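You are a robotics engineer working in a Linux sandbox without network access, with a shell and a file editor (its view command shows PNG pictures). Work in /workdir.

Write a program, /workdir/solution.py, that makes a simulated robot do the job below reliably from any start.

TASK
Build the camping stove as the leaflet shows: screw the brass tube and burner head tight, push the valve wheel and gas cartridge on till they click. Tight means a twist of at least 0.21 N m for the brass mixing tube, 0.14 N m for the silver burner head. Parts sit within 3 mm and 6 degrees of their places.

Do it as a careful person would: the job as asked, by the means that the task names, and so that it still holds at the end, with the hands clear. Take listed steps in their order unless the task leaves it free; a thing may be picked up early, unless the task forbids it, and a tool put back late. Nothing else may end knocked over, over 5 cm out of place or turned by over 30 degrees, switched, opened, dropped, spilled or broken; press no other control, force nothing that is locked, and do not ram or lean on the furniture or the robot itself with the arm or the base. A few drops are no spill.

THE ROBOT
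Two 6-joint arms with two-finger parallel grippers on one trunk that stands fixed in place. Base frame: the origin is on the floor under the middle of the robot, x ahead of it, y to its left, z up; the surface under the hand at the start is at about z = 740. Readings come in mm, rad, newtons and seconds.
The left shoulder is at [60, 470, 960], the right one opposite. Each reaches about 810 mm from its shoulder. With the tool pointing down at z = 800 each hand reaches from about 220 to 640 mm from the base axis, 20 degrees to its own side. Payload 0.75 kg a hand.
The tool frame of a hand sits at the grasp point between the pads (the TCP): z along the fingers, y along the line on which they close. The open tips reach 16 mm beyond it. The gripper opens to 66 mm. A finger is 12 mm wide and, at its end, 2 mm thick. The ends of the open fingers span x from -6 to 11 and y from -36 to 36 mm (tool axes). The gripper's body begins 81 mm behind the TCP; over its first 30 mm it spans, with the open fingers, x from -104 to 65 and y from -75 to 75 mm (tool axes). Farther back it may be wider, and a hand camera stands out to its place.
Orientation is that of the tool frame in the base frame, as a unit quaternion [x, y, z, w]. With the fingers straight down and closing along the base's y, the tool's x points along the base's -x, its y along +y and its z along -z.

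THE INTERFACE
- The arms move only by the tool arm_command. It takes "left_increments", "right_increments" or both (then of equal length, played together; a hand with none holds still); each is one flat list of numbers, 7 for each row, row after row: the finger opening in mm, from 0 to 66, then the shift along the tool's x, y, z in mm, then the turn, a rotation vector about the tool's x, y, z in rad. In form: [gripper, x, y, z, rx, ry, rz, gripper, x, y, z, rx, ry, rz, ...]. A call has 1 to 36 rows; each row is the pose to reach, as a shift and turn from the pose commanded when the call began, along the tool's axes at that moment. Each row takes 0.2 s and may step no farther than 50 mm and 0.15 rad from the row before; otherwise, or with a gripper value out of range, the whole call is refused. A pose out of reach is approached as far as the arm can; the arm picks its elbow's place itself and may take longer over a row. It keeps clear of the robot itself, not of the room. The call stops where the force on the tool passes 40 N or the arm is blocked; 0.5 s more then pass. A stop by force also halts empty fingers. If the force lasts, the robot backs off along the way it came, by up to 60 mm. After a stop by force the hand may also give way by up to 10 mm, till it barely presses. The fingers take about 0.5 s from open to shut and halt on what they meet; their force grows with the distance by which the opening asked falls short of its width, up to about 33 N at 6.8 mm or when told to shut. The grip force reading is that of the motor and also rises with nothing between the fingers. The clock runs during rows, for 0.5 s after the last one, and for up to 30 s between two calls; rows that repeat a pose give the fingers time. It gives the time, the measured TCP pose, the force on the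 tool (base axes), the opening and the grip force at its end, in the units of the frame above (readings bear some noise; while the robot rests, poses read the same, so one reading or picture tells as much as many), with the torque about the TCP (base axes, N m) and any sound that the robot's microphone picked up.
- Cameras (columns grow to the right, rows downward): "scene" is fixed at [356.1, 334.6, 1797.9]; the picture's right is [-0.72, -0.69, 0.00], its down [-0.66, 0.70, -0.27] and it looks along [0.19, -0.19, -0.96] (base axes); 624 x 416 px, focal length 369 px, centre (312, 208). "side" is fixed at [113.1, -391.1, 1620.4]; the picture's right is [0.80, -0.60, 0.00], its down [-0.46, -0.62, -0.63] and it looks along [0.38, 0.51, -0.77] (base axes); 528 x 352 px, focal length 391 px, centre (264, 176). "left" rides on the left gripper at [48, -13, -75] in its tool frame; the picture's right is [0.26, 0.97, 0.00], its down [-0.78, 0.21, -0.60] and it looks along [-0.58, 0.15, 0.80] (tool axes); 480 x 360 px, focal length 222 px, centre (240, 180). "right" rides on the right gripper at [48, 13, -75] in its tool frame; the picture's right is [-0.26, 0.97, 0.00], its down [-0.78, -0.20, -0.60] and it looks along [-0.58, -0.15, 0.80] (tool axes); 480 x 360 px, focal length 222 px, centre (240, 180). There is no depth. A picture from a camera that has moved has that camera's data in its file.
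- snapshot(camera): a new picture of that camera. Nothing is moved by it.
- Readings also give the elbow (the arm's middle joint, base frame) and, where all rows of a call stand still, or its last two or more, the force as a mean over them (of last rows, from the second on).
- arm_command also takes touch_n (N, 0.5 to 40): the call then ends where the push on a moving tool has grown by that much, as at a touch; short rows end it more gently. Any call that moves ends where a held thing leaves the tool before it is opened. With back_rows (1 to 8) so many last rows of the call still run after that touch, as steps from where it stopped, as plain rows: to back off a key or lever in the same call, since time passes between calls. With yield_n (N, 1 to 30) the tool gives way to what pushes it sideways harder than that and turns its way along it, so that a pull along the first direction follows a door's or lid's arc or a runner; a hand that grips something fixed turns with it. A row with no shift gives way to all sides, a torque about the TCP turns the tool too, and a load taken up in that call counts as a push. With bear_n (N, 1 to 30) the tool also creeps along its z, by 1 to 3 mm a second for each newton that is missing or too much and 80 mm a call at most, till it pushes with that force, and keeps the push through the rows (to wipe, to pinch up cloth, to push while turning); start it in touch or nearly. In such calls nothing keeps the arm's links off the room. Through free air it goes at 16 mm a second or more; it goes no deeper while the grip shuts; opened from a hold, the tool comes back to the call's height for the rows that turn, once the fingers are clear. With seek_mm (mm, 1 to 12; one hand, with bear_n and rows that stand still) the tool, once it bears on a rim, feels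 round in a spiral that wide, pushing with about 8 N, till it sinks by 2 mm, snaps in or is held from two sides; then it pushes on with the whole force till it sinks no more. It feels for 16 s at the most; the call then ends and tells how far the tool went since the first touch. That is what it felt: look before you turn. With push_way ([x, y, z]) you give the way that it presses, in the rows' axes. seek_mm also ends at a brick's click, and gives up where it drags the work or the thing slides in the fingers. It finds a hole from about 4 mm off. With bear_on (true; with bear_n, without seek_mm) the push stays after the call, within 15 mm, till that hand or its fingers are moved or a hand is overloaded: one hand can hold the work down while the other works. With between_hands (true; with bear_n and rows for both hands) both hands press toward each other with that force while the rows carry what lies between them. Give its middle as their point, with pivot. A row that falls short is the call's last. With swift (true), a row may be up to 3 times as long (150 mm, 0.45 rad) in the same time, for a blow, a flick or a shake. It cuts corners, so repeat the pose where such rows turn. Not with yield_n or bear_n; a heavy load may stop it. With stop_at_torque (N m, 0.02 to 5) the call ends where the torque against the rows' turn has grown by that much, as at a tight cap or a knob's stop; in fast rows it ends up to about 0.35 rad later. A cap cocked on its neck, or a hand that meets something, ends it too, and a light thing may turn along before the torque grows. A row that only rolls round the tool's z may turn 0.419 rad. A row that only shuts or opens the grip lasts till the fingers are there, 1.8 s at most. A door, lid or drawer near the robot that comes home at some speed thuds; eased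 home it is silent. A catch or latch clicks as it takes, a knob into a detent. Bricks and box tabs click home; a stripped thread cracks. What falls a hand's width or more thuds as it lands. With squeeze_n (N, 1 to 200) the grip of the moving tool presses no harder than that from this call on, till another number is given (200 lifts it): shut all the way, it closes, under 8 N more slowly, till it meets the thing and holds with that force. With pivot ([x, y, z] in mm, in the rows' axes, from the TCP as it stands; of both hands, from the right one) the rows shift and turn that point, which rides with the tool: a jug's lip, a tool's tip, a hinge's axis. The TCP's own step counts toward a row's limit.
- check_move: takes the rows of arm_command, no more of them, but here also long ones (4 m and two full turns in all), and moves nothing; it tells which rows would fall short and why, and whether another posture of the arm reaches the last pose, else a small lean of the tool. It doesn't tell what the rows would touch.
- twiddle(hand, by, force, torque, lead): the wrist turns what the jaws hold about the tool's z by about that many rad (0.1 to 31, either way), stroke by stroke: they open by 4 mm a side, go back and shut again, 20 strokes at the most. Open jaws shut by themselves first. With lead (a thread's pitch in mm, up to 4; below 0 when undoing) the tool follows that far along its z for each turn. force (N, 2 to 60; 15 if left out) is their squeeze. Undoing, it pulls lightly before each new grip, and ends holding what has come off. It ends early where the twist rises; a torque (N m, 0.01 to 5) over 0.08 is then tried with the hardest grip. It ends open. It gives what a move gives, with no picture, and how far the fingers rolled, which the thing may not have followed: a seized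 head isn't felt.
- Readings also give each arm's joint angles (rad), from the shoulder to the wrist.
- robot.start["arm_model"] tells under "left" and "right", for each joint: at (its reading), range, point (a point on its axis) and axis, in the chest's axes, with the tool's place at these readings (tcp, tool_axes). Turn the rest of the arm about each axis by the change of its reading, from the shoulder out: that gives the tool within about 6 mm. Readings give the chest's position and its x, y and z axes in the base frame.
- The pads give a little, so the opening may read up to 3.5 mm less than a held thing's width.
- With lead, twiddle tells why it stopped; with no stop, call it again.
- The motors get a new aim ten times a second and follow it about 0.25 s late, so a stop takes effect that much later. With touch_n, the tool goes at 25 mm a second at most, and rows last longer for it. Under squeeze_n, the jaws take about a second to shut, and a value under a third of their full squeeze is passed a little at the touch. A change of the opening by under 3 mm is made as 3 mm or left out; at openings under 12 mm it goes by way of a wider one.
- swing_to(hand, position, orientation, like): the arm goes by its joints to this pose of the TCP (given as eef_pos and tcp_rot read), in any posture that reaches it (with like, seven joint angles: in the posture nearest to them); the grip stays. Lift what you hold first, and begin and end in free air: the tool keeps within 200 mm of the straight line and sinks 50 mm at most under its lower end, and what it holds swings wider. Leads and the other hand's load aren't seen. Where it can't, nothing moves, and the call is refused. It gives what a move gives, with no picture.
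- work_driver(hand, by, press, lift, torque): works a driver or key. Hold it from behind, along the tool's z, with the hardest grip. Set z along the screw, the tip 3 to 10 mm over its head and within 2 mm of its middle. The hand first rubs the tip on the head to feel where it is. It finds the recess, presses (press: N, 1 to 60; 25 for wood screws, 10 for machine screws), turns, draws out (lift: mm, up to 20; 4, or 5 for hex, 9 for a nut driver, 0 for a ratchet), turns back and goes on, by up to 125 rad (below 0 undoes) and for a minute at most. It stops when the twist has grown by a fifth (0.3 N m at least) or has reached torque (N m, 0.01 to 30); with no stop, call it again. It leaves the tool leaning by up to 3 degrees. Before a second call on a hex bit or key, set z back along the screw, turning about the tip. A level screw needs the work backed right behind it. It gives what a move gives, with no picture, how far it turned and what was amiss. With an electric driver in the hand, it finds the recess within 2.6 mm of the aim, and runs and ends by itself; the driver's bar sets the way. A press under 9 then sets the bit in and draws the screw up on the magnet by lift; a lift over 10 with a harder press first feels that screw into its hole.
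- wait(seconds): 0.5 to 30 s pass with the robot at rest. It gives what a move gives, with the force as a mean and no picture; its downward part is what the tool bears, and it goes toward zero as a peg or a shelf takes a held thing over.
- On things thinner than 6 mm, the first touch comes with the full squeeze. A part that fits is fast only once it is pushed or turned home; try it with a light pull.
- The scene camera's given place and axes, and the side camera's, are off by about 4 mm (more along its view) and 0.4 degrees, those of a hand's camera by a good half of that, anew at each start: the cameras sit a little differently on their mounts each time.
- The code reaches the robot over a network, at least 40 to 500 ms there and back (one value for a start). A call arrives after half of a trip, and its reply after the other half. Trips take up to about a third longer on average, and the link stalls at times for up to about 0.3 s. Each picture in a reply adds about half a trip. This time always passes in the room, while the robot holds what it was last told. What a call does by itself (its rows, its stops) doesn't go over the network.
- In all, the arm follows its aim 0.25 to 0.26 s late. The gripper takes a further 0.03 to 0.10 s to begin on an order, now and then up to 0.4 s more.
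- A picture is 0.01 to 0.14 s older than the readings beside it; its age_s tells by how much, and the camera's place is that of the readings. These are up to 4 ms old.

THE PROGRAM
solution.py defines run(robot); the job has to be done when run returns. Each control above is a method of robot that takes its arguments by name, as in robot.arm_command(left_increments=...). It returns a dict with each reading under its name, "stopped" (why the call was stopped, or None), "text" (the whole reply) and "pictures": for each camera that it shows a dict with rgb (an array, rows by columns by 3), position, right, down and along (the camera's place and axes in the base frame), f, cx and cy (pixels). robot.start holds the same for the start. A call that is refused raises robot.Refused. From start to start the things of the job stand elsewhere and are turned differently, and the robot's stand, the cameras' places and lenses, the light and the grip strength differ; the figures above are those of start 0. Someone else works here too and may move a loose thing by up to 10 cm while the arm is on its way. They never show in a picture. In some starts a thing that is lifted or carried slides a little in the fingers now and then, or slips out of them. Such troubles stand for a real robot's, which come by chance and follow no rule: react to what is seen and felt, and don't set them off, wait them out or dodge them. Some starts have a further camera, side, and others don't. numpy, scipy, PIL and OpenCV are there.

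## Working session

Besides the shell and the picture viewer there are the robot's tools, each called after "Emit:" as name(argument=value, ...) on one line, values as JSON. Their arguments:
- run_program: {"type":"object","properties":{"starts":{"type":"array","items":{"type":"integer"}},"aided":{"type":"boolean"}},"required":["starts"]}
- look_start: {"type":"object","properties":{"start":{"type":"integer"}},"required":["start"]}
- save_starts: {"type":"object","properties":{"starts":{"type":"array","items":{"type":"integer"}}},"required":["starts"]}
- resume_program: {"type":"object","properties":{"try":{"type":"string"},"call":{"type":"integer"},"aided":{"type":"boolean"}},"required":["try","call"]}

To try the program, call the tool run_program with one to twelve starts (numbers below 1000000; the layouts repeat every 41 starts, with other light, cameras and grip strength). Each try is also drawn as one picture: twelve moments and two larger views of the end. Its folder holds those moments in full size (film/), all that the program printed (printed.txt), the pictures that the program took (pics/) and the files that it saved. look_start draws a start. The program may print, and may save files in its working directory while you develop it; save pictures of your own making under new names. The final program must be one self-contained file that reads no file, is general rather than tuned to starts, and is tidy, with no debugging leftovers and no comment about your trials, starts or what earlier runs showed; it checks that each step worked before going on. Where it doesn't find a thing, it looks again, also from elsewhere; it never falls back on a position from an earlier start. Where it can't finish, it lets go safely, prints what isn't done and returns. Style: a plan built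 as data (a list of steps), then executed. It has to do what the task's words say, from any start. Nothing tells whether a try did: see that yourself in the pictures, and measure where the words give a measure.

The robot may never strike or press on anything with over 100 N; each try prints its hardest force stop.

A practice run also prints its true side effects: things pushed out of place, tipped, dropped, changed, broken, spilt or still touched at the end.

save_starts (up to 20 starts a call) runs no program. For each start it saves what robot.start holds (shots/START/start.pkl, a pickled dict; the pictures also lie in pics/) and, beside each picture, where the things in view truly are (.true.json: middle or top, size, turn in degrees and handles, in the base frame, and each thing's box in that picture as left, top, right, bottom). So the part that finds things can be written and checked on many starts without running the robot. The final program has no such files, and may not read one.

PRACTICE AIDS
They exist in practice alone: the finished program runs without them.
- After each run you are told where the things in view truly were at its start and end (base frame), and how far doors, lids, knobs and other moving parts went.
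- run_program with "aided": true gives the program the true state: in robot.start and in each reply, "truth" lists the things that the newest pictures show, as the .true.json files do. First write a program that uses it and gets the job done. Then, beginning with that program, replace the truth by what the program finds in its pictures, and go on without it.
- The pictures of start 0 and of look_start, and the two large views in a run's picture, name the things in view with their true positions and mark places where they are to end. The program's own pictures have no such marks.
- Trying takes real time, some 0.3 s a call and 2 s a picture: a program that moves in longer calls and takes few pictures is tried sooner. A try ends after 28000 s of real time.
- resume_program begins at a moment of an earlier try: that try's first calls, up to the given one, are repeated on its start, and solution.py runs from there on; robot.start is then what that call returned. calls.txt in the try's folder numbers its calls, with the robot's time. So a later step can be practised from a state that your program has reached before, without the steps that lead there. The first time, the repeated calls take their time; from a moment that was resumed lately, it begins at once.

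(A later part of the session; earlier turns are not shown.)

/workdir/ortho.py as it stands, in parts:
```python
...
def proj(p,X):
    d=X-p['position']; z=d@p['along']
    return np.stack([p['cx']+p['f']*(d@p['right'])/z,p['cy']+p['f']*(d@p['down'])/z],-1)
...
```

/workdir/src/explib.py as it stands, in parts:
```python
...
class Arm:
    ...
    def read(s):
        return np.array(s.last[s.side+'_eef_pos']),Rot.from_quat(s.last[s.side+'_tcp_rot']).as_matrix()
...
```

View /workdir/v/a.png

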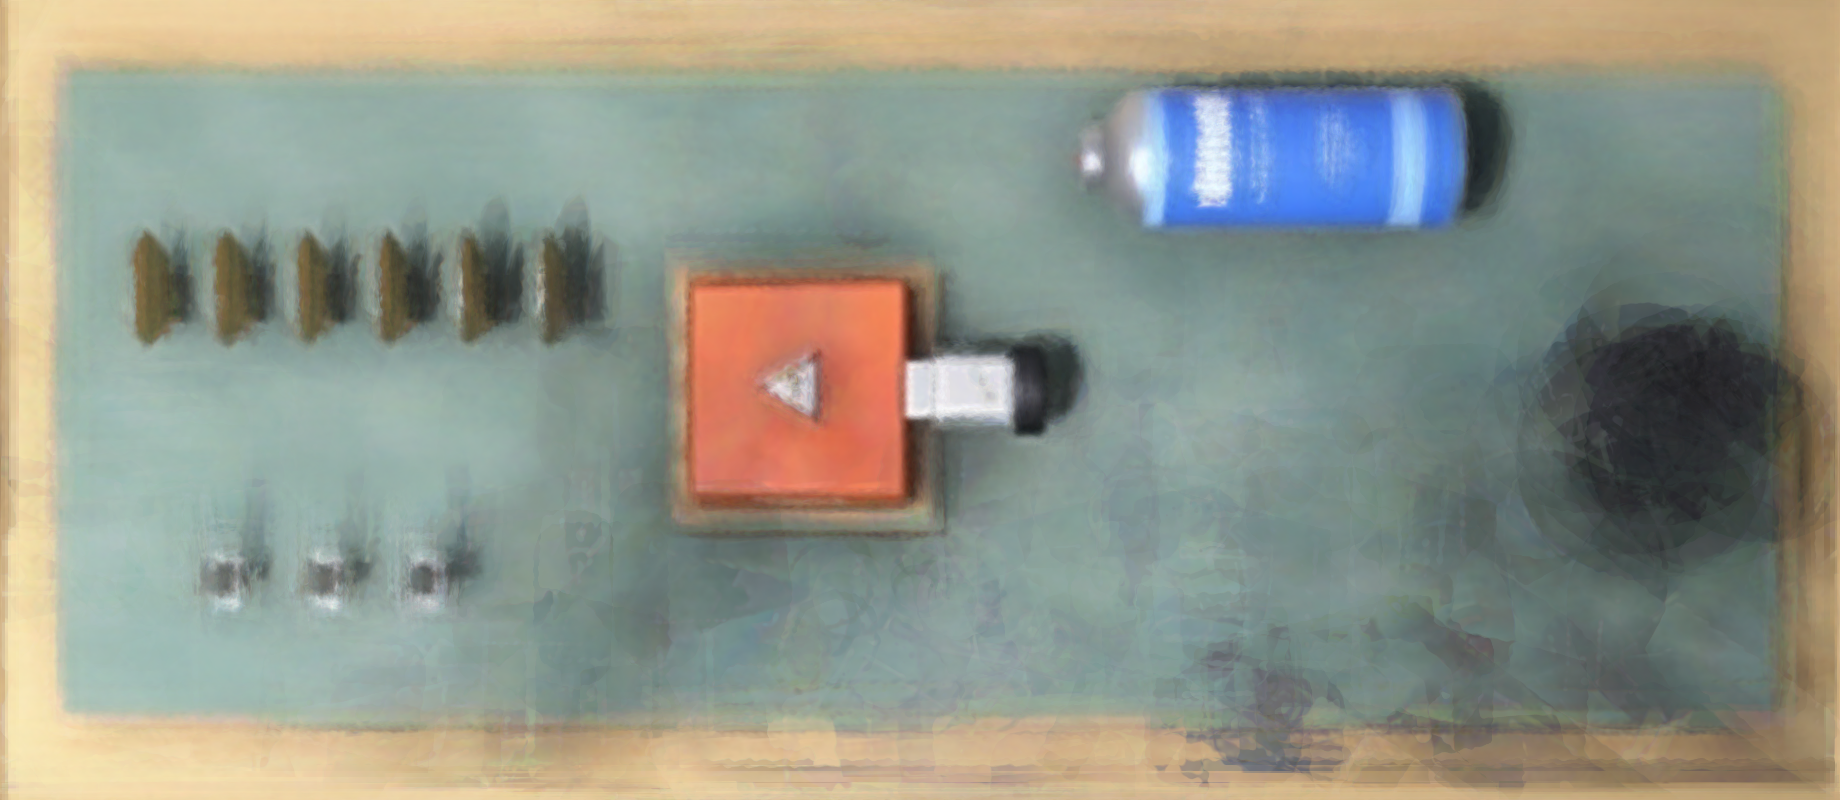

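```bash
cd /workdir; cat > src/a_geom.py <<'E'
import cv2
import numpy as np
from scipy.spatial import ConvexHull
from scipy.spatial.transform import Rotation

# ---------------------------------------------------------------- poses (4 x 4, mm and rad)
EX, EY, EZ = np.eye(3)
DEG = np.pi / 180


def unit(v):
    return np.asarray(v, float) / np.linalg.norm(v)


def rot(v):
    """Rotation matrix of a rotation vector."""
    return cv2.Rodrigues(np.asarray(v, float))[0]


def rotvec(R):
    return Rotation.from_matrix(R[:3, :3]).as_rotvec()


def pose(p=(0, 0, 0), R=None):
    T = np.eye(4)
    T[:3, 3] = p
    if R is not None:
        T[:3, :3] = R
    return T


def shift(x=0.0, y=0.0, z=0.0):
    return pose((x, y, z))


def turn(axis, angle):
    return pose(R=rot(np.asarray(axis) * angle))


def nudge(x):
    """Pose of a shift x[:3] and a rotation vector x[3:6]."""
    return pose(x[:3], rot(x[3:6]))


def gap(A, B):
    """Shift and rotation vector that lead from A to B, in the axes of A."""
    D = inv(A) @ B
    return np.r_[D[:3, 3], rotvec(D)]


def inv(T):
    return pose(-T[:3, :3].T @ T[:3, 3], T[:3, :3].T)


def put(T, points):
    return np.asarray(points, float) @ T[:3, :3].T + T[:3, 3]


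def wrap(a, period=2 * np.pi):
    return (a + period / 2) % period - period / 2


def ring(radius, n, z=0.0, phase=0.0):
    a = phase + np.arange(n) * 2 * np.pi / n
    return np.c_[radius * np.cos(a), radius * np.sin(a), np.full(n, z)]


def oblong(x, y, z):
    """Corners of a level rectangle with half sides x and y."""
    return np.array([[x, y, z], [-x, y, z], [-x, -y, z], [x, -y, z]], float)


# ---------------------------------------------------------------- shapes
class Shape:
    """A rigid thing: points along its edges, its round sides, and convex blocks that hide."""

    def __init__(self, step=2.5):
        self.step = step
        self.edges = np.zeros((0, 2, 3))
        self.cones = []
        self.blocks = []

    def _points(self, points, tangents):
        self.edges = np.concatenate([self.edges, np.stack([points, tangents], 1)])
        return self

    def line(self, a, b):
        a, b = np.asarray(a, float), np.asarray(b, float)
        n = max(1, int(np.linalg.norm(b - a) / self.step + 0.137))
        t = (np.arange(n)[:, None] + 0.75) / (n + 0.5)
        return self._points(a + t * (b - a), np.tile(unit(b - a), (n, 1)))

    def loop(self, corners):
        for a, b in zip(corners, np.roll(corners, -1, 0)):
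            self.line(a, b)
        return self

    def circle(self, radius, z):
        n = max(10, int(2 * np.pi * radius / self.step + 0.137))
        return self._points(ring(radius, n, z), ring(1, n, 0, np.pi / 2))

    def block(self, *corners):
        corners = np.vstack(corners)
        planes = np.unique(ConvexHull(corners).equations.round(4), axis=0)
        self.blocks.append((planes, corners))
        return self

    def prism(self, top, foot, foot_edges=True):
        self.loop(top).block(top, foot)
        for a, b in zip(top, foot):
            self.line(a, b)
        return self.loop(foot) if foot_edges else self

    def box(self, x, y, z, foot_edges=True):
        """A box between the given pairs of bounds."""
        flat = np.array([[x[1], y[1]], [x[0], y[1]], [x[0], y[0]], [x[1], y[0]]], float)
        return self.prism(np.c_[flat, [z[1]] * 4], np.c_[flat, [z[0]] * 4], foot_edges)

    def cone(self, r0, z0, r1, z1, rims=(True, True), solid=True):
        """A round piece about z, with its two rims as edges."""
        self.cones.append((np.array([0, 0, z0], float), r0, np.array([0, 0, z1], float), r1))
        for r, z, shown in ((r0, z0, rims[0]), (r1, z1, rims[1])):
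            if shown:
                self.circle(r, z)
        n = 16 if max(r0, r1) < 25 else 32
        return self.block(ring(r0, n, z0), ring(r1, n, z1)) if solid else self

    def add(self, other, T=np.eye(4), edges=True):
        R = T[:3, :3]
        if edges:
            self._points(put(T, other.edges[:, 0]), other.edges[:, 1] @ R.T)
            self.cones += [(put(T, a), ra, put(T, b), rb) for a, ra, b, rb in other.cones]
        for planes, corners in other.blocks:
            n = planes[:, :3] @ R.T
            self.blocks.append((np.c_[n, planes[:, 3] - n @ T[:3, 3]], put(T, corners)))
        return self

    def outline(self, eye):
        """Edge points and tangents, with the outlines of the round sides as seen from eye."""
        extra = Shape(self.step)
        for a, ra, b, rb in self.cones:
            height = np.linalg.norm(b - a)
            axis = (b - a) / height
            along = (eye - a) @ axis
            out = eye - a - along * axis
            c = (ra + (rb - ra) * along / height) / max(np.linalg.norm(out), 1e-6)
            if abs(c) < 0.98:
                for sign in (1, -1):
                    d = c * unit(out) + sign * np.sqrt(1 - c * c) * np.cross(axis, unit(out))
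                    extra.line(a + ra * d, b + rb * d)
        both = np.concatenate([self.edges, extra.edges])
        return both[:, 0], both[:, 1]

    def hides(self, eye, points, grow=-0.15):
        """Which of the points lie behind or in a block, grown by so many mm, as seen from eye."""
        hidden = np.zeros(len(points), bool)
        rays = points - eye
        lengths = np.linalg.norm(rays, axis=1)
        for planes, corners in self.blocks:
            middle = corners.mean(0)
            radius = np.linalg.norm(corners - middle, axis=1).max() + 2 * abs(grow)
            along = rays @ (middle - eye) / lengths
            near = np.flatnonzero(~hidden & ((middle - eye) @ (middle - eye) - along ** 2 < radius ** 2))
            if not len(near):
                continue
            start = planes[:, :3] @ eye + planes[:, 3] - grow
            slope = rays[near] @ planes[:, :3].T
            slope[np.abs(slope) < 1e-9] = 1e-9
            t = -start / slope
            enter = np.where(slope < 0, t, 0).max(1).clip(0)
            hidden[near] = enter < np.where(slope > 0, t, 1).min(1).clip(None, 1)
        return hidden
E
cat > src/b_vis.py <<'E'


# ---------------------------------------------------------------- pictures
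class Picture:
    """A camera picture with the means to find edges in it. Camera axes: right, down, along."""

    def __init__(self, shot):
        self.rgb = np.asarray(shot["rgb"])[..., :3]
        self.f = float(shot["f"])
        self.centre = np.array([shot["cx"] - 0.5, shot["cy"] - 0.5])
        axes = np.array([shot["right"], shot["down"], shot["along"]], float).T
        self.given = pose(shot["position"], Rotation.from_matrix(axes).as_matrix())
        self.size = np.array(self.rgb.shape[1::-1])
        self.smooth = cv2.GaussianBlur(self.rgb.astype(np.float32), (0, 0), 0.6)
        grey = self.rgb.mean(2).astype(np.float32)
        self.grain = float(np.median(np.abs(cv2.Laplacian(grey, cv2.CV_32F)))) / 3
        self._maps = {}

    def project(self, points):
        return self.centre + self.f * points[..., :2] / np.maximum(points[..., 2:], 1.0)

    def ray(self, pixel):
        return np.r_[(np.asarray(pixel) - self.centre) / self.f, 1.0]

    def sample(self, pixels, image=None):
        pixels = pixels.astype(np.float32)
        image = self.smooth if image is None else image
        return cv2.remap(image, pixels[..., 0], pixels[..., 1], cv2.INTER_LINEAR,
                         borderMode=cv2.BORDER_REPLICATE)

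    def faint(self, brightness):
        """The change per pixel that is half way to a clear edge."""
        return 1.0 + 0.7 * self.grain + 0.035 * brightness

    def edge_maps(self, blur):
        """Edge evidence for 8 directions of the edge's normal, spread over blur pixels."""
        if blur not in self._maps:
            gx, gy = (cv2.Sobel(self.smooth, cv2.CV_32F, dx, 1 - dx) / 8 for dx in (1, 0))
            xx, xy, yy = (gx * gx).mean(2), (gx * gy).mean(2), (gy * gy).mean(2)
            angle = 0.5 * np.arctan2(2 * xy, xx - yy)
            power = xx + yy
            power /= power + (1.5 * self.faint(self.smooth.mean(2))) ** 2
            maps = []
            for k in range(8):
                m = (power * np.cos(angle - k * np.pi / 8) ** 8).astype(np.float32)
                m = cv2.GaussianBlur(m, (0, 0), blur) - cv2.GaussianBlur(m, (0, 0), 3 * blur + 3)
                maps.append(m)
            self._maps[blur] = np.array(maps)
        return self._maps[blur]

    def edges_across(self, pixels, normals, reach):
        """Offsets and strengths (0 to 1) of the edges along each normal; strength 0 where none."""
        offsets = np.arange(-reach - 1, reach + 1.01, 0.5)
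        tangents = normals[:, ::-1] * [1, -1]
        base = pixels[:, None] + offsets[:, None] * normals[:, None]
        profile = sum(self.sample(base + t * tangents[:, None]) for t in (-1.6, -0.8, 0, 0.8, 1.6)) / 5
        change = np.sqrt(((profile[:, 2:] - profile[:, :-2]) ** 2).mean(2))
        a, b, c = change[:, :-2], change[:, 1:-1], change[:, 2:]
        peak = (b > a) & (b >= c)
        where = offsets[2:-2] + 0.25 * (c - a) / np.maximum(2 * b - a - c, 1e-6) * peak
        strength = b ** 2 / (b ** 2 + self.faint(profile[:, 2:-2].mean(2)) ** 2)
        nearby = cv2.dilate(b, np.ones((1, 11), np.uint8))
        return where, strength * peak * (b / np.maximum(nearby, 1e-6))


class Fit:
    """Fits shapes to the edges in pictures.

    pairs lists (picture, shape, screens); screens(T) gives further (shape, pose in the camera,
    margin) that may hide the shape. place(x) gives each shape's pose in its camera. The numbers x
    are expected near zero, with the covariance (or standard deviations) prior.
    """

    def __init__(self, pairs, place, prior):
        self.pairs, self.place = pairs, place
        prior = np.asarray(prior, float)
        self.prior = np.diag(prior ** 2) if prior.ndim == 1 else prior
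        self.stiffness = np.linalg.inv(self.prior)
        self.x = np.zeros(len(self.prior))
        self.cov = self.prior
        self.support = self.count = np.zeros(len(pairs))

    def visible(self):
        """For each pair the edge points in view, with their tangents."""
        seen = []
        for (picture, shape, screens), T in zip(self.pairs, self.place(self.x)):
            eye = inv(T)[:3, 3]
            points, tangents = shape.outline(eye)
            local = put(T, points)
            pixels = picture.project(local)
            keep = (local[:, 2] > 25) & (pixels > 4).all(1) & (pixels < picture.size - 5).all(1)
            keep &= np.abs((tangents @ T[:3, :3].T * local).sum(1)) < 0.97 * np.linalg.norm(local, axis=1)
            keep[keep] = ~shape.hides(eye, points[keep])
            for other, S, margin in screens(T):
                back = inv(S)
                keep[keep] = ~other.hides(back[:3, 3], put(back, local[keep]), margin)
            # Far edges are thinned to about one point in three pixels.
            density = np.minimum(1, shape.step * picture.f / local[keep, 2] / 3)
            keep[keep] = np.diff(np.floor(np.r_[0, np.cumsum(density)])) > 0
            seen.append((points[keep], tangents[keep]))
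        return seen

    def linear(self, seen):
        """For each pair the pixels, their normals, and how the pixels move with x."""
        steps = 1e-3 * np.sqrt(np.diag(self.prior))
        moved = [self.place(self.x + d) for d in np.diag(steps)]
        out = []
        for k, ((points, tangents), T) in enumerate(zip(seen, self.place(self.x))):
            picture = self.pairs[k][0]
            pixels = picture.project(put(T, points))
            along = picture.project(put(T, points + 0.01 * tangents)) - pixels
            normals = along[:, ::-1] * [1, -1] / np.maximum(np.linalg.norm(along, axis=1)[:, None], 1e-9)
            slopes = [(picture.project(put(m[k], points)) - pixels) / s for m, s in zip(moved, steps)]
            out.append((pixels, normals, np.stack(slopes, -1)))
        return out

    def search(self, blurs=(6, 3, 1.5), tries=400):
        """Random search over the prior for the place with the most edge evidence."""
        rng = np.random.default_rng(1)
        spread = self.prior
        for blur in blurs:
            terms = []
            for (picture, _, _), (pixels, normals, slopes) in zip(self.pairs, self.linear(self.visible())):
                pick = rng.permutation(len(pixels))[:250]
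                bins = np.round(np.arctan2(normals[pick, 1], normals[pick, 0]) * 8 / np.pi).astype(int) % 8
                terms.append((picture, pixels[pick], bins, slopes[pick]))
            origin = self.x
            for _ in range(4):
                trial = rng.multivariate_normal(self.x, spread, tries)
                trial[0] = self.x
                score = -0.02 * np.einsum("ni,ij,nj->n", trial, self.stiffness, trial)
                for picture, pixels, bins, slopes in terms:
                    at = np.rint(pixels[..., None] + slopes @ (trial - origin).T).astype(int)
                    u, v = at[:, 0].clip(0, picture.size[0] - 1), at[:, 1].clip(0, picture.size[1] - 1)
                    score += picture.edge_maps(blur)[bins[:, None], v, u].sum(0) * blur / 2
                best = trial[np.argsort(-score)[:tries // 16]]
                self.x = best[0]
                away = best - self.x
                spread = 0.8 * away.T @ away / len(best) + 0.2 * spread
            spread = spread + 0.01 * self.prior
        return self

    def refine(self, widths=(3, 2, 1.4, 1, 0.7, 0.7)):
        """Robust least squares on the nearest edges, in ever narrower bands."""
        for n, width in enumerate(widths):
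            if n % 2 == 0:
                seen = self.visible()
            terms = []
            for (picture, _, _), (pixels, normals, slopes) in zip(self.pairs, self.linear(seen)):
                found = picture.edges_across(pixels, normals, np.ceil(2.5 * width + 1)) if len(pixels) \
                    else (np.zeros((0, 1)),) * 2
                terms.append((*found, np.einsum("ni,nij->nj", normals, slopes)))
            step = np.zeros_like(self.x)
            for _ in range(4):
                H, g, support = self.stiffness.copy(), -self.stiffness @ self.x, []
                for where, strength, J in terms:
                    like = strength * np.exp(-0.5 * ((where - (J @ step)[:, None]) / width) ** 2)
                    like = like ** 2
                    total = like.sum(1) + 1e-9
                    share = total / (total + 0.1)
                    weight = share * 0.3 / width ** 2
                    H += J.T @ (weight[:, None] * J)
                    g += J.T @ (weight * (like * where).sum(1) / total)
                    support.append(share.mean() if len(share) else 0.0)
                step = np.linalg.solve(H, g)
            self.x = self.x + step
        self.cov = np.linalg.inv(H)
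        self.support, self.count = np.array(support), np.array([len(t[0]) for t in terms])
        return self
E
cat > dev.py <<'E'
"""offline helpers"""
import json, pickle, glob, sys
for f in ('a_geom','b_vis'): exec(open(f'/workdir/src/{f}.py').read())
def loadpic(path):
    j=json.load(open(path.replace('.png','.json'))); j['rgb']=cv2.imread(path)[...,::-1].copy()
    for k in('position','right','down','along'): j[k]=np.array(j[k])
    p=Picture(j); p.path=path; p.side='left' if 'left' in path.split('/')[-1] else 'right'; return p
def draw(pic,sets,s=3,crop=None,flip=True,gamma=0.7,grid=False):
    """sets: list of (pixels,colour)"""
    if crop=='auto':
        a=np.vstack([p for p,_ in sets]); lo=np.maximum(a.min(0)-15,0).astype(int); hi=np.minimum(a.max(0)+15,pic.size).astype(int); crop=(*lo,*hi)
    x0,y0,x1,y1=crop or (0,0,*pic.size)
    im=(255*(pic.rgb[y0:y1,x0:x1]/255.)**gamma).astype(np.uint8)
    if s>20: s=s/max(x1-x0,y1-y0)
    im=cv2.resize(im,None,fx=s,fy=s,interpolation=cv2.INTER_CUBIC)
    for px,c in sets:
        for u,v in px: cv2.circle(im,(int(((u-x0+.5)*s-.5)*16),int(((v-y0+.5)*s-.5)*16)),16,c,-1,cv2.LINE_AA,4)
    if flip: im=im[::-1,::-1].copy()
    if grid:
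        for u in range((x0//20+1)*20,x1,20):
            X=int((u-x0+.5)*s); X=im.shape[1]-X if flip else X
            cv2.line(im,(X,0),(X,8),(255,0,255),1); cv2.putText(im,str(u),(X-12,20),0,.4,(255,0,255))
        for v in range((y0//20+1)*20,y1,20):
            Y=int((v-y0+.5)*s); Y=im.shape[0]-Y if flip else Y
            cv2.line(im,(0,Y),(8,Y),(255,0,255),1); cv2.putText(im,str(v),(10,Y+4),0,.4,(255,0,255))
    return im
def tile(ims,cols=3,out='/workdir/v/a.png'):
    h=max(i.shape[0] for i in ims); w=max(i.shape[1] for i in ims)
    W=np.zeros((h*((len(ims)+cols-1)//cols),w*min(cols,len(ims)),3),np.uint8)
    for k,i in enumerate(ims): W[k//cols*h:k//cols*h+i.shape[0],k%cols*w:k%cols*w+i.shape[1]]=i
    cv2.imwrite(out,W[...,::-1])
COL=[(255,0,255),(0,255,0),(255,255,0),(0,255,255),(255,0,0)]
def fitpix(fit):
    return [l[0] for l in fit.linear(fit.visible())]
E
python3 - <<'E'
exec(open('/workdir/dev.py').read())
for s in (0,1,15):
  d=pickle.load(open(f'/workdir/shots/{s}/start.pkl','rb'))
  for side in('left','right'):
    T=pose(d[side+'_eef_pos'],Rotation.from_quat(d[side+'_tcp_rot']).as_matrix())
    print(s,side,(inv(T)@Picture(d['pictures'][side]).given).round(3)[:3].tolist())
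p=loadpic('/workdir/runs/004_start15/pics/020_right.png'); q=loadpic('/workdir/runs/004_start15/pics/072_left.png')
tile([draw(p,[],2,flip=False,gamma=.45,grid=True),draw(q,[],2,flip=False,gamma=.45,grid=True)],2)
E
```

```text
0 left [[0.255, -0.776, -0.576, 47.271], [0.967, 0.204, 0.153, -12.797], [-0.001, -0.596, 0.803, -74.529]]
0 right [[-0.257, -0.776, -0.576, 47.47], [0.966, -0.206, -0.154, 12.288], [0.0, -0.597, 0.803, -74.38]]
1 left [[0.254, -0.776, -0.577, 47.751], [0.967, 0.204, 0.152, -12.7], [-0.001, -0.597, 0.802, -74.79]]
1 right [[-0.257, -0.775, -0.577, 47.814], [0.966, -0.208, -0.152, 13.095], [-0.002, -0.597, 0.802, -74.336]]
15 left [[0.257, -0.775, -0.577, 47.371], [0.966, 0.207, 0.152, -12.545], [0.002, -0.597, 0.802, -74.428]]
15 right [[-0.254, -0.776, -0.577, 47.564], [0.967, -0.203, -0.153, 13.437], [0.001, -0.597, 0.802, -74.464]]
```

View /workdir/v/a.png

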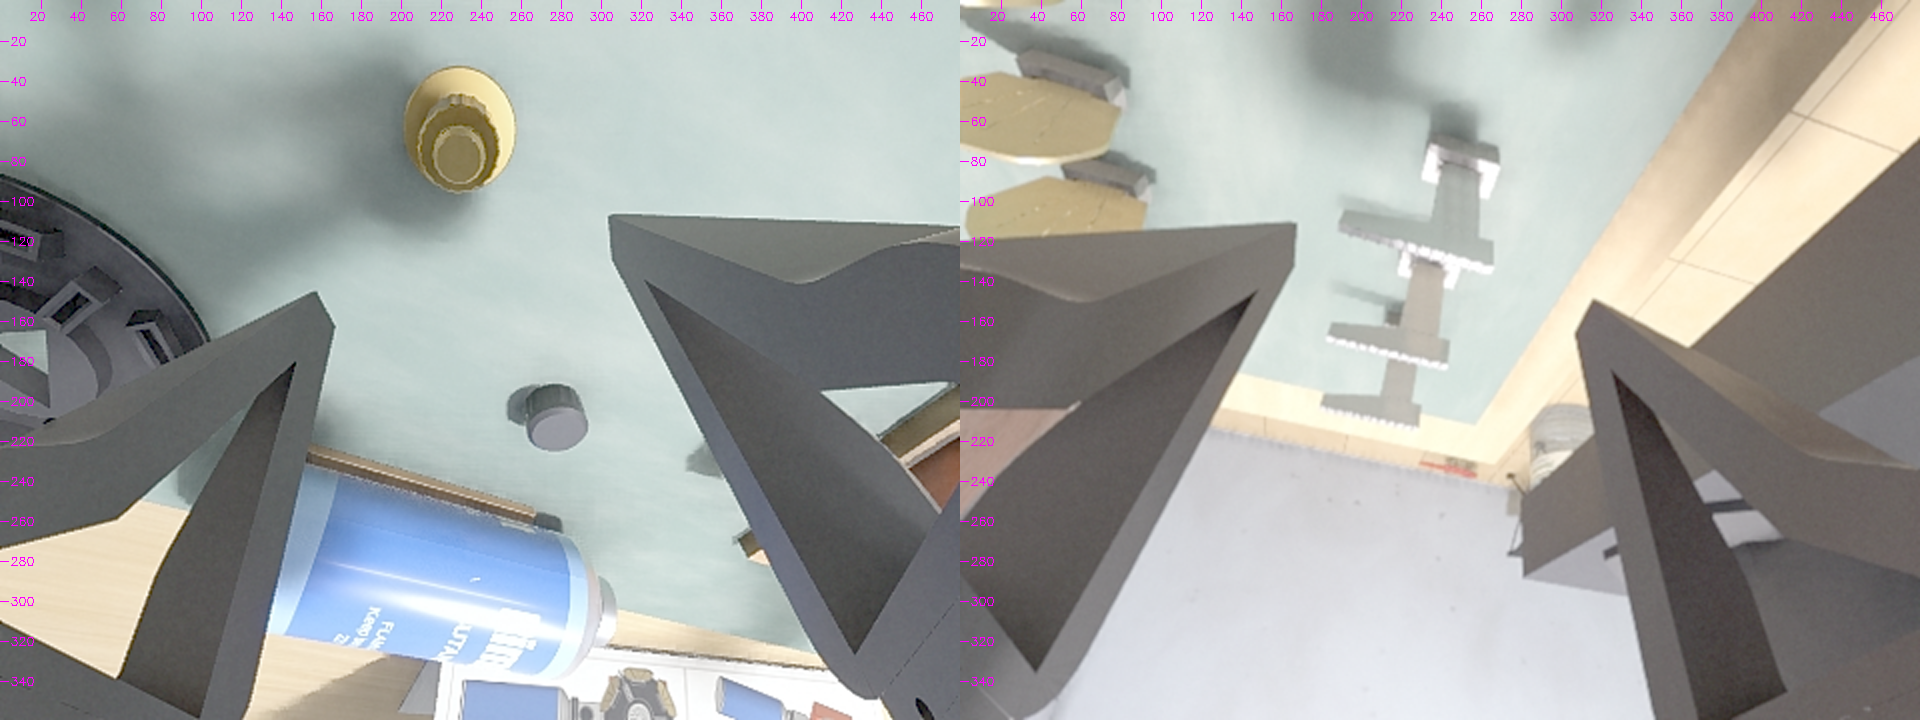

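```bash
cd /workdir; cat > src/c_kin.py <<'E'


# ---------------------------------------------------------------- kinematics
class Chain:
    """One arm: waist, shoulder, elbow, forearm roll, wrist bend, wrist roll."""

    USED = [0, 1, 3, 4, 5, 6]
    CRANK = 0.196  # the upper arm leans forward by this at a reading of zero

    def __init__(self, start, side):
        model = start["arm_model"][side]
        points = np.array(model["point"])
        self.shoulder = np.array(start["chest position"]).round() + points[1]
        self.upper = np.linalg.norm(points[3] - points[1])
        self.fore = np.linalg.norm(points[5] - points[3])
        self.hand = np.linalg.norm(model["tcp"] - points[5])
        mirror = np.sign(model["axis"][0][2])
        self.signs = np.array([mirror, 1, 1, mirror, 1, mirror])
        self.low, self.high = np.array(model["range"])[self.USED].T

    def frames(self, q):
        """The frames of the six joints (each turned by its joint) and of the tool."""
        a = q * self.signs
        steps = [(self.shoulder, EZ), ((0, 0, 0), EY),
                 (self.upper * np.array([np.sin(self.CRANK), 0, np.cos(self.CRANK)]), EY),
                 ((0, 0, self.fore), EZ), ((0, 0, 0), EY), ((0, 0, 0), EZ)]
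        T, out = np.eye(4), []
        for (offset, axis), angle in zip(steps, a):
            T = T @ pose(offset, rot(axis * angle))
            out.append(T)
        return out + [T @ shift(z=self.hand)]

    def tool(self, q):
        return self.frames(q)[-1]

    def jacobian(self, q):
        """Shift of the TCP and turn of the tool (base axes) for each joint."""
        frames = self.frames(q)
        axes = np.array([F[:3, k] * s for F, k, s in zip(frames, (2, 1, 1, 2, 1, 2), self.signs)])
        levers = frames[-1][:3, 3] - np.array([F[:3, 3] for F in frames[:6]])
        return np.vstack([np.cross(axes, levers).T, axes.T])

    def stretch(self, T):
        """Distance from the shoulder to the wrist."""
        return np.linalg.norm(T[:3, 3] - self.hand * T[:3, 2] - self.shoulder)

    def solve(self, T, near=None):
        """Joint angles for a tool pose, elbow up; a pose too far away gives a straight arm."""
        w = T[:3, 3] - self.hand * T[:3, 2] - self.shoulder
        d = np.linalg.norm(w)
        bend = np.arccos(np.clip((d * d - self.upper ** 2 - self.fore ** 2) / (2 * self.upper * self.fore), -1, 1))
        lean = np.arccos(w[2] / d) - np.arctan2(self.fore * np.sin(bend), self.upper + self.fore * np.cos(bend))
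        waist = np.arctan2(w[1], w[0])
        M = (rot(EZ * waist) @ rot(EY * (lean + bend))).T @ T[:3, :3]
        wrist = [np.arctan2(M[1, 2], M[0, 2]), np.arccos(np.clip(M[2, 2], -1, 1)), np.arctan2(M[2, 1], -M[2, 0])]
        q = np.r_[waist, lean - self.CRANK, bend + self.CRANK, wrist] * self.signs
        if near is not None:
            if abs(wrap(q[3] - near[3])) > np.pi / 2:
                q[3:] = q[3] + np.pi, -q[4], q[5] + np.pi
            q = near + wrap(q - near)
        return q
E
sed -i "s/('a_geom','b_vis')/('a_geom','b_vis','c_kin')/" dev.py
python3 - <<'E'
exec(open('/workdir/dev.py').read())
st=pickle.load(open('/workdir/shots/15/start.pkl','rb'))
L=pickle.load(open('/workdir/runs/004_start15/log.pkl','rb'))
np.set_printoptions(precision=3,suppress=True,linewidth=150)
for tag,side,r,o in L[::2]:
    C=Chain(st,side); q=np.array(r[side+'_joint angles'])[C.USED]
    T=pose(r[side+'_eef_pos'],Rotation.from_quat(r[side+'_tcp_rot']).as_matrix())
    g=gap(C.tool(q),T)
    tau=C.jacobian(q).T@np.r_[np.array(r[side+'_wrist_force'])/1000,r[side+'_moment']]
    print(side,g[:3].round(1),np.degrees(g[3:]).round(2),(C.solve(T,q)-q).round(3),tau.round(2))
print(C.upper,C.fore,C.hand,list(o))
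print(r.keys())
E
```

```text
right [-0.3 -0.2 -0.2] [ 0.02 -0.    0.1 ] [-0.001  0.    -0.001 -0.     0.001  0.001] [ 0.34  0.48  3.14  0.04  2.14 -0.02]
right [-0.2  0.1 -0.3] [-0.06 -0.02 -0.02] [ 0.    -0.    -0.001 -0.     0.002  0.   ] [-0.31  0.45 -3.34 -0.02 -2.34  0.04]
right [-0.1 -0.2 -0.2] [ 0.02 -0.06  0.17] [ 0.    -0.    -0.     0.001  0.002  0.003] [ 0.54  0.81 -2.56  0.05 -1.82 -0.06]
right [-0.3  0.2 -0.1] [-0.01 -0.02  0.04] [ 0.     0.    -0.001  0.     0.     0.001] [0.41 0.63 3.76 0.28 2.59 0.06]
right [ 0.3 -0.  -0.2] [ 0.07  0.03 -0.05] [ 0.    -0.001  0.002 -0.001 -0.    -0.   ] [-0.11  1.28  4.35 -0.1   3.67  0.  ]
right [-0.5  0.5 -0.2] [-0.09 -0.05 -0.01] [ 0.001 -0.001 -0.     0.001  0.001 -0.   ] [ 1.18  0.16  3.07 -0.26  1.82  0.05]
left [-0.2  0.2 -0.3] [-0.02 -0.12 -0.01] [ 0.    -0.001  0.001 -0.002 -0.001  0.001] [ 0.39 -1.68 -0.77  0.17  0.32  0.01]
left [-0.  -0.2  0.4] [ 0.08 -0.04 -0.11] [-0.     0.001  0.     0.001  0.     0.001] [ 0.07 -0.49 -4.37 -0.09 -2.86 -0.03]
left [-0.1 -0.2  0.3] [-0.01 -0.1   0.03] [-0.001  0.001 -0.001  0.     0.001 -0.001] [-0.28  1.68 -0.55  0.   -1.29  0.03]
left [ 0.4 -0.3 -0.5] [ 0.01 -0.01 -0.05] [-0.     0.001 -0.003 -0.     0.002  0.   ] [-0.01  0.76 -0.75  0.1  -0.93  0.03]
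left [-0.   0.1  0.2] [-0.05 -0.06  0.06] [ 0.     0.     0.001 -0.001 -0.001 -0.   ] [ 0.3  -1.71 -1.75  0.02 -0.3  -0.  ]
left [-0.2  0.   0.2] [-0.09 -0.02 -0.05] [ 0.001  0.001 -0.001 -0.002 -0.     0.003] [-0.03 -0.11 -3.64 -0.15 -1.99 -0.06]
left [-0.2  0.  -0. ] [-0.11 -0.12 -0.04] [-0.001 -0.001  0.001  0.002 -0.002 -0.001] [ 0.28 -1.06 -1.36  0.13 -0.46 -0.  ]
left [0.2 0.  0.3] [0.08 0.01 0.05] [ 0.     0.001 -0.001 -0.001  0.001 -0.   ] [ 1.12  0.48  2.97 -0.67  1.55 -0.01]
305.87126376958 299.95242956175565 199.72708879869052 ['stopped', 'text', 'taken', 'truth', 'pictures']
dict_keys(['stopped', 'text', 'time_s', 'left_eef_pos', 'left_tcp_rot', 'left_wrist_force', 'left_moment', 'left_finger_gap', 'left_gripper_force', 'left_joint angles', 'left_elbow', 'right_eef_pos', 'right_tcp_rot', 'right_wrist_force', 'right_moment', 'right_finger_gap', 'right_gripper_force', 'right_joint angles', 'right_elbow', "left joints allow a turn about the tool's z of", 'chest position', 'chest axes', 'truth', 'pictures'])
```

```bash
cd /workdir; cat > src/x_exp.py <<'E'

import pickle
DOWN=np.diag([-1.,1.,-1.])
LOG=[]
class Arm0:
    def __init__(s,robot,side):
        s.r=robot; s.side=side; s.last=robot.start; s.C=Chain(robot.start,side)
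        s.cmd=s.read(); s.qc=s.C.solve(s.cmd,s.qr()); s.g=66.
        s.mount=inv(s.cmd)@Picture(robot.start['pictures'][side]).given
    def qr(s): return np.array(s.last[s.side+'_joint angles'])[s.C.USED]
    def read(s): return pose(s.last[s.side+'_eef_pos'],Rotation.from_quat(s.last[s.side+'_tcp_rot']).as_matrix())
    def rows(s,qs,g=None,tag='',**kw):
        g=s.g if g is None else g
        Ts=[s.C.tool(q) for q in qs]
        rows=[float(v) for T in Ts for v in (g,*gap(s.cmd,T))]
        s.last=s.r.arm_command(**{s.side+'_increments':rows},**kw)
        s.cmd,s.qc,s.g=Ts[-1],np.array(qs[-1]),g
        LOG.append(('move',tag,s.side,s.qc.copy(),{k:v for k,v in s.last.items() if k!='pictures'}))
        odd=[l for l in s.last['text'].split('\n') if not l.startswith(('left_','right_','chest','time')) and 'joints allow' not in l]
        if odd: print(tag,odd)
    def goq(s,q,g=None,hold=1,tag='',**kw):
        if (q<s.C.low).any() or (q>s.C.high).any(): print('limit',tag,q.round(2)); return False
        d=q-s.qc; T=s.C.tool(q)
        n=int(max(1,np.ceil(np.abs(d).sum()/0.13*0.75),np.ceil(np.linalg.norm(T[:3,3]-s.cmd[:3,3])/35)))
        while True:
            qs=[s.qc+d*i/n for i in range(n+1)]; Ts=[s.C.tool(x) for x in qs]
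            gs=np.array([gap(a,b) for a,b in zip(Ts,Ts[1:])])
            if np.linalg.norm(gs[:,:3],axis=1).max()<45 and np.linalg.norm(gs[:,3:],axis=1).max()<.125: break
            n+=1
        qs=qs[1:]+[q]*hold
        while qs:
            s.rows(qs[:16],g,tag,**kw); qs=qs[16:]
        return True
    def go(s,T,g=None,**kw):
        if s.C.stretch(T)>600: print('far',kw.get('tag'),s.C.stretch(T)); return False
        return s.goq(s.C.solve(T),g,**kw)
    def snap(s,tag,cam=None):
        o=s.r.snapshot(camera=cam or s.side); LOG.append(('pic',tag,cam or s.side,s.qc.copy(),{**s.last,**o})); return o
    def view(s,tag,P,yaw,tilt,dist,px=(240,100),zmin=800):
        R=rot(EZ*yaw)@rot(EY*tilt)@DOWN
        c=s.mount@np.r_[unit([(px[0]-240)/222,(px[1]-180)/222,1])*dist,1]
        T=pose(np.array(P)-R@c[:3],R)
        if T[2,3]<zmin: T[2,3]=zmin
        if s.go(T,tag=tag): s.snap(tag)
def things(robot):
    T={}
    for t in robot.start['truth']: T.setdefault(t['name'].split()[-1],[]).append(np.array(t['centre']))
    return T
def save(robot): pickle.dump((robot.start,LOG),open('log.pkl','wb'))
E
cat > src/e3.py <<'E'
def run(robot):
    T=things(robot)
    L,R=Arm0(robot,'left'),Arm0(robot,'right')
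    b=T['body'][0]+[0,33.5,0]
    R.go(pose([350,-350,1000],DOWN))
    for g in (66,40,20,3,0,66):
        R.goq(R.qc,g,hold=4); R.snap('finger')
    L.go(pose(b+[-20,20,120],DOWN))
    for g in (40,20,3,0,66):
        L.goq(L.qc,g,hold=4); L.snap('finger')
    q0=L.qc.copy()
    for j in range(6):
        for k in [1,2,3,4,5,6,5,4,3,2,1,0,-1,-2,-3,-4,-3,-2,-1,0]:
            q=q0.copy(); q[j]+=k*0.006
            L.goq(q,hold=0,tag=f'j{j}')
    for yaw,tilt in ((0,0),(-.8,-.3),(-1.6,-.2),(-2.4,0),(-3.2,0),(-1.6,.3),(0,.3),(.8,-.3),(1.6,-.2),(2.2,0),(0,-.5),(-.6,-.7)):
        L.view('body',b+[0,-20,0],yaw,tilt,190,zmin=840)
    for yaw,tilt in ((0,-.2),(-.8,-.5),(-1.6,-.2),(1.6,0)):
        L.view('stem',b+[0,-90,15],yaw,tilt,130,zmin=840)
    L.go(pose(b+[-20,100,150],DOWN))
    for yaw,tilt in ((0,0),(.8,-.3),(1.6,-.5),(1.6,0),(-.6,-.3),(-1.2,-.3),(-1.6,0)):
        L.view('petal',T['petal'][3],yaw,tilt,190,zmin=850)
    for yaw,tilt in ((-1.6,-.4),(-1,-.2),(0,0),(1,-.3),(1.6,-.5),(2,0)):
        L.view('arm',T['arm'][1],yaw,tilt,180,zmin=855)
    L.go(pose([330,450,1000],DOWN))
    d=T['dish'][0]
    R.go(pose(d+[0,0,200],DOWN))
    for yaw,tilt in ((0,0),(.7,-.3),(1.4,.3),(2.2,0),(2.9,-.2),(-.8,-.3),(-1.6,0),(-2.3,.2),(0,-.5),(0.5,.5)):
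        R.view('dish',d,yaw,tilt,125,px=(240,90),zmin=805)
    R.go(pose(d+[0,0,200],DOWN))
    c=T['cartridge'][0]
    for yaw,tilt in ((0,-.3),(.8,-.3),(1.4,-.5),(-.6,-.4)):
        R.view('cart',c,yaw,tilt,240,zmin=860)
    R.go(pose([350,-350,1000],DOWN))
    save(robot)
E
cat src/a_geom.py src/b_vis.py src/c_kin.py src/x_exp.py src/e3.py > solution.py
```

```text
(no output)
```

Emit:
run_program(starts=[37,18], aided=true)

```text
start 37: the program ran to its end; ended at 358 s after 250 calls; force stops 0; side effects: none; picture: runs/005_start37/film.png
truly, at the start (base frame, mm): black slotted dish middle [437.0, -316.0, 763.0], turned 14.0 degrees; steel pot arm middle [324.0, 439.0, 789.0], turned 0.0 degrees; steel pot arm middle [324.0, 389.0, 789.0], turned 0.0 degrees; steel pot arm middle [324.0, 339.0, 789.0], turned 0.0 degrees; gold wind petal middle [458.0, 474.0, 784.0], turned 0.0 degrees; gold wind petal middle [458.0, 434.0, 784.0], turned 0.0 degrees; gold wind petal middle [458.0, 394.0, 784.0], turned 0.0 degrees; gold wind petal middle [458.0, 354.0, 784.0], turned 0.0 degrees; gold wind petal middle [458.0, 314.0, 784.0], turned 0.0 degrees; gold wind petal middle [458.0, 274.0, 784.0], turned 0.0 degrees; brass mixing tube middle [501.0, 80.0, 772.0], turned -12.0 degrees; silver burner head middle [273.0, 129.0, 762.0], turned -13.0 degrees; black valve wheel middle [392.0, -179.0, 763.0], turned 143.0 degrees; blue gas cartridge middle [523.0, -83.0, 787.0], turned -180.0 degrees; stove board middle [408.0, 90.0, 753.0], turned -90.0 degrees; orange stove body middle [408.0, 116.0, 786.0], turned -90.0 degrees
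truly, at the end (base frame, mm): black slotted dish middle [437.0, -316.0, 763.0], turned 14.0 degrees; steel pot arm middle [324.0, 439.0, 789.0], turned 0.0 degrees; steel pot arm middle [324.0, 389.0, 789.0], turned 0.0 degrees; steel pot arm middle [324.0, 339.0, 789.0], turned 0.0 degrees; gold wind petal middle [458.0, 474.0, 784.0], turned 0.0 degrees; gold wind petal middle [458.0, 434.0, 784.0], turned 0.0 degrees; gold wind petal middle [458.0, 394.0, 784.0], turned 0.0 degrees; gold wind petal middle [458.0, 354.0, 784.0], turned 0.0 degrees; gold wind petal middle [458.0, 314.0, 784.0], turned 0.0 degrees; gold wind petal middle [458.0, 274.0, 784.0], turned 0.0 degrees; brass mixing tube middle [501.0, 80.0, 772.0], turned -12.0 degrees; silver burner head middle [273.0, 129.0, 762.0], turned -13.0 degrees; black valve wheel middle [392.0, -179.0, 763.0], turned 143.0 degrees; blue gas cartridge middle [523.0, -83.0, 787.0], turned -180.0 degrees; green hiking shorts middle [479.0, -593.0, 773.0], its own corners (two of the hem, then the upper outer ends) [[431.0, -583.0, 741.0], [437.0, -700.0, 741.0], [546.0, -714.0, 745.0], [572.0, -565.0, 743.0]], the middle of its top edge [500.0, -669.0, 741.0], 19% lying open; orange stove body middle [408.0, 116.0, 786.0], turned -90.0 degrees
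far cart 604.6140035276225

start 18: the program ran to its end; ended at 358 s after 254 calls; force stops 0; side effects: none; picture: runs/005_start18/film.png
truly, at the start (base frame, mm): black slotted dish middle [378.0, -362.0, 763.0], turned 93.0 degrees; steel pot arm middle [324.0, 389.0, 789.0], turned 0.0 degrees; steel pot arm middle [324.0, 339.0, 789.0], turned 0.0 degrees; steel pot arm middle [324.0, 289.0, 789.0], turned 0.0 degrees; gold wind petal middle [458.0, 424.0, 784.0], turned 0.0 degrees; gold wind petal middle [458.0, 384.0, 784.0], turned 0.0 degrees; gold wind petal middle [458.0, 344.0, 784.0], turned 0.0 degrees; gold wind petal middle [458.0, 304.0, 784.0], turned 0.0 degrees; gold wind petal middle [458.0, 264.0, 784.0], turned 0.0 degrees; gold wind petal middle [458.0, 224.0, 784.0], turned 0.0 degrees; brass mixing tube middle [274.0, 95.0, 772.0], turned -3.0 degrees; silver burner head middle [388.0, -101.0, 762.0], turned 123.0 degrees; black valve wheel middle [311.0, 33.0, 763.0], turned -142.0 degrees; blue gas cartridge middle [523.0, -133.0, 787.0], turned -180.0 degrees; orange stove body middle [408.0, 66.0, 786.0], turned -90.0 degrees; stove board middle [408.0, 40.0, 753.0], turned -90.0 degrees
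truly, at the end (base frame, mm): black slotted dish middle [378.0, -362.0, 763.0], turned 93.0 degrees; steel pot arm middle [324.0, 389.0, 789.0], turned 0.0 degrees; steel pot arm middle [324.0, 339.0, 789.0], turned 0.0 degrees; steel pot arm middle [324.0, 289.0, 789.0], turned 0.0 degrees; gold wind petal middle [458.0, 424.0, 784.0], turned 0.0 degrees; gold wind petal middle [458.0, 384.0, 784.0], turned 0.0 degrees; gold wind petal middle [458.0, 344.0, 784.0], turned 0.0 degrees; gold wind petal middle [458.0, 304.0, 784.0], turned 0.0 degrees; gold wind petal middle [458.0, 264.0, 784.0], turned 0.0 degrees; gold wind petal middle [458.0, 224.0, 784.0], turned 0.0 degrees; brass mixing tube middle [274.0, 95.0, 772.0], turned -3.0 degrees; silver burner head middle [388.0, -101.0, 762.0], turned 123.0 degrees; black valve wheel middle [311.0, 33.0, 763.0], turned -142.0 degrees; blue gas cartridge middle [523.0, -133.0, 787.0], turned -180.0 degrees; green hiking shorts middle [479.0, -643.0, 773.0], its own corners (two of the hem, then the upper outer ends) [[431.0, -633.0, 741.0], [437.0, -750.0, 741.0], [546.0, -764.0, 745.0], [572.0, -615.0, 743.0]], the middle of its top edge [500.0, -719.0, 741.0], 19% lying open; orange stove body middle [408.0, 66.0, 786.0], turned -90.0 degrees
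```

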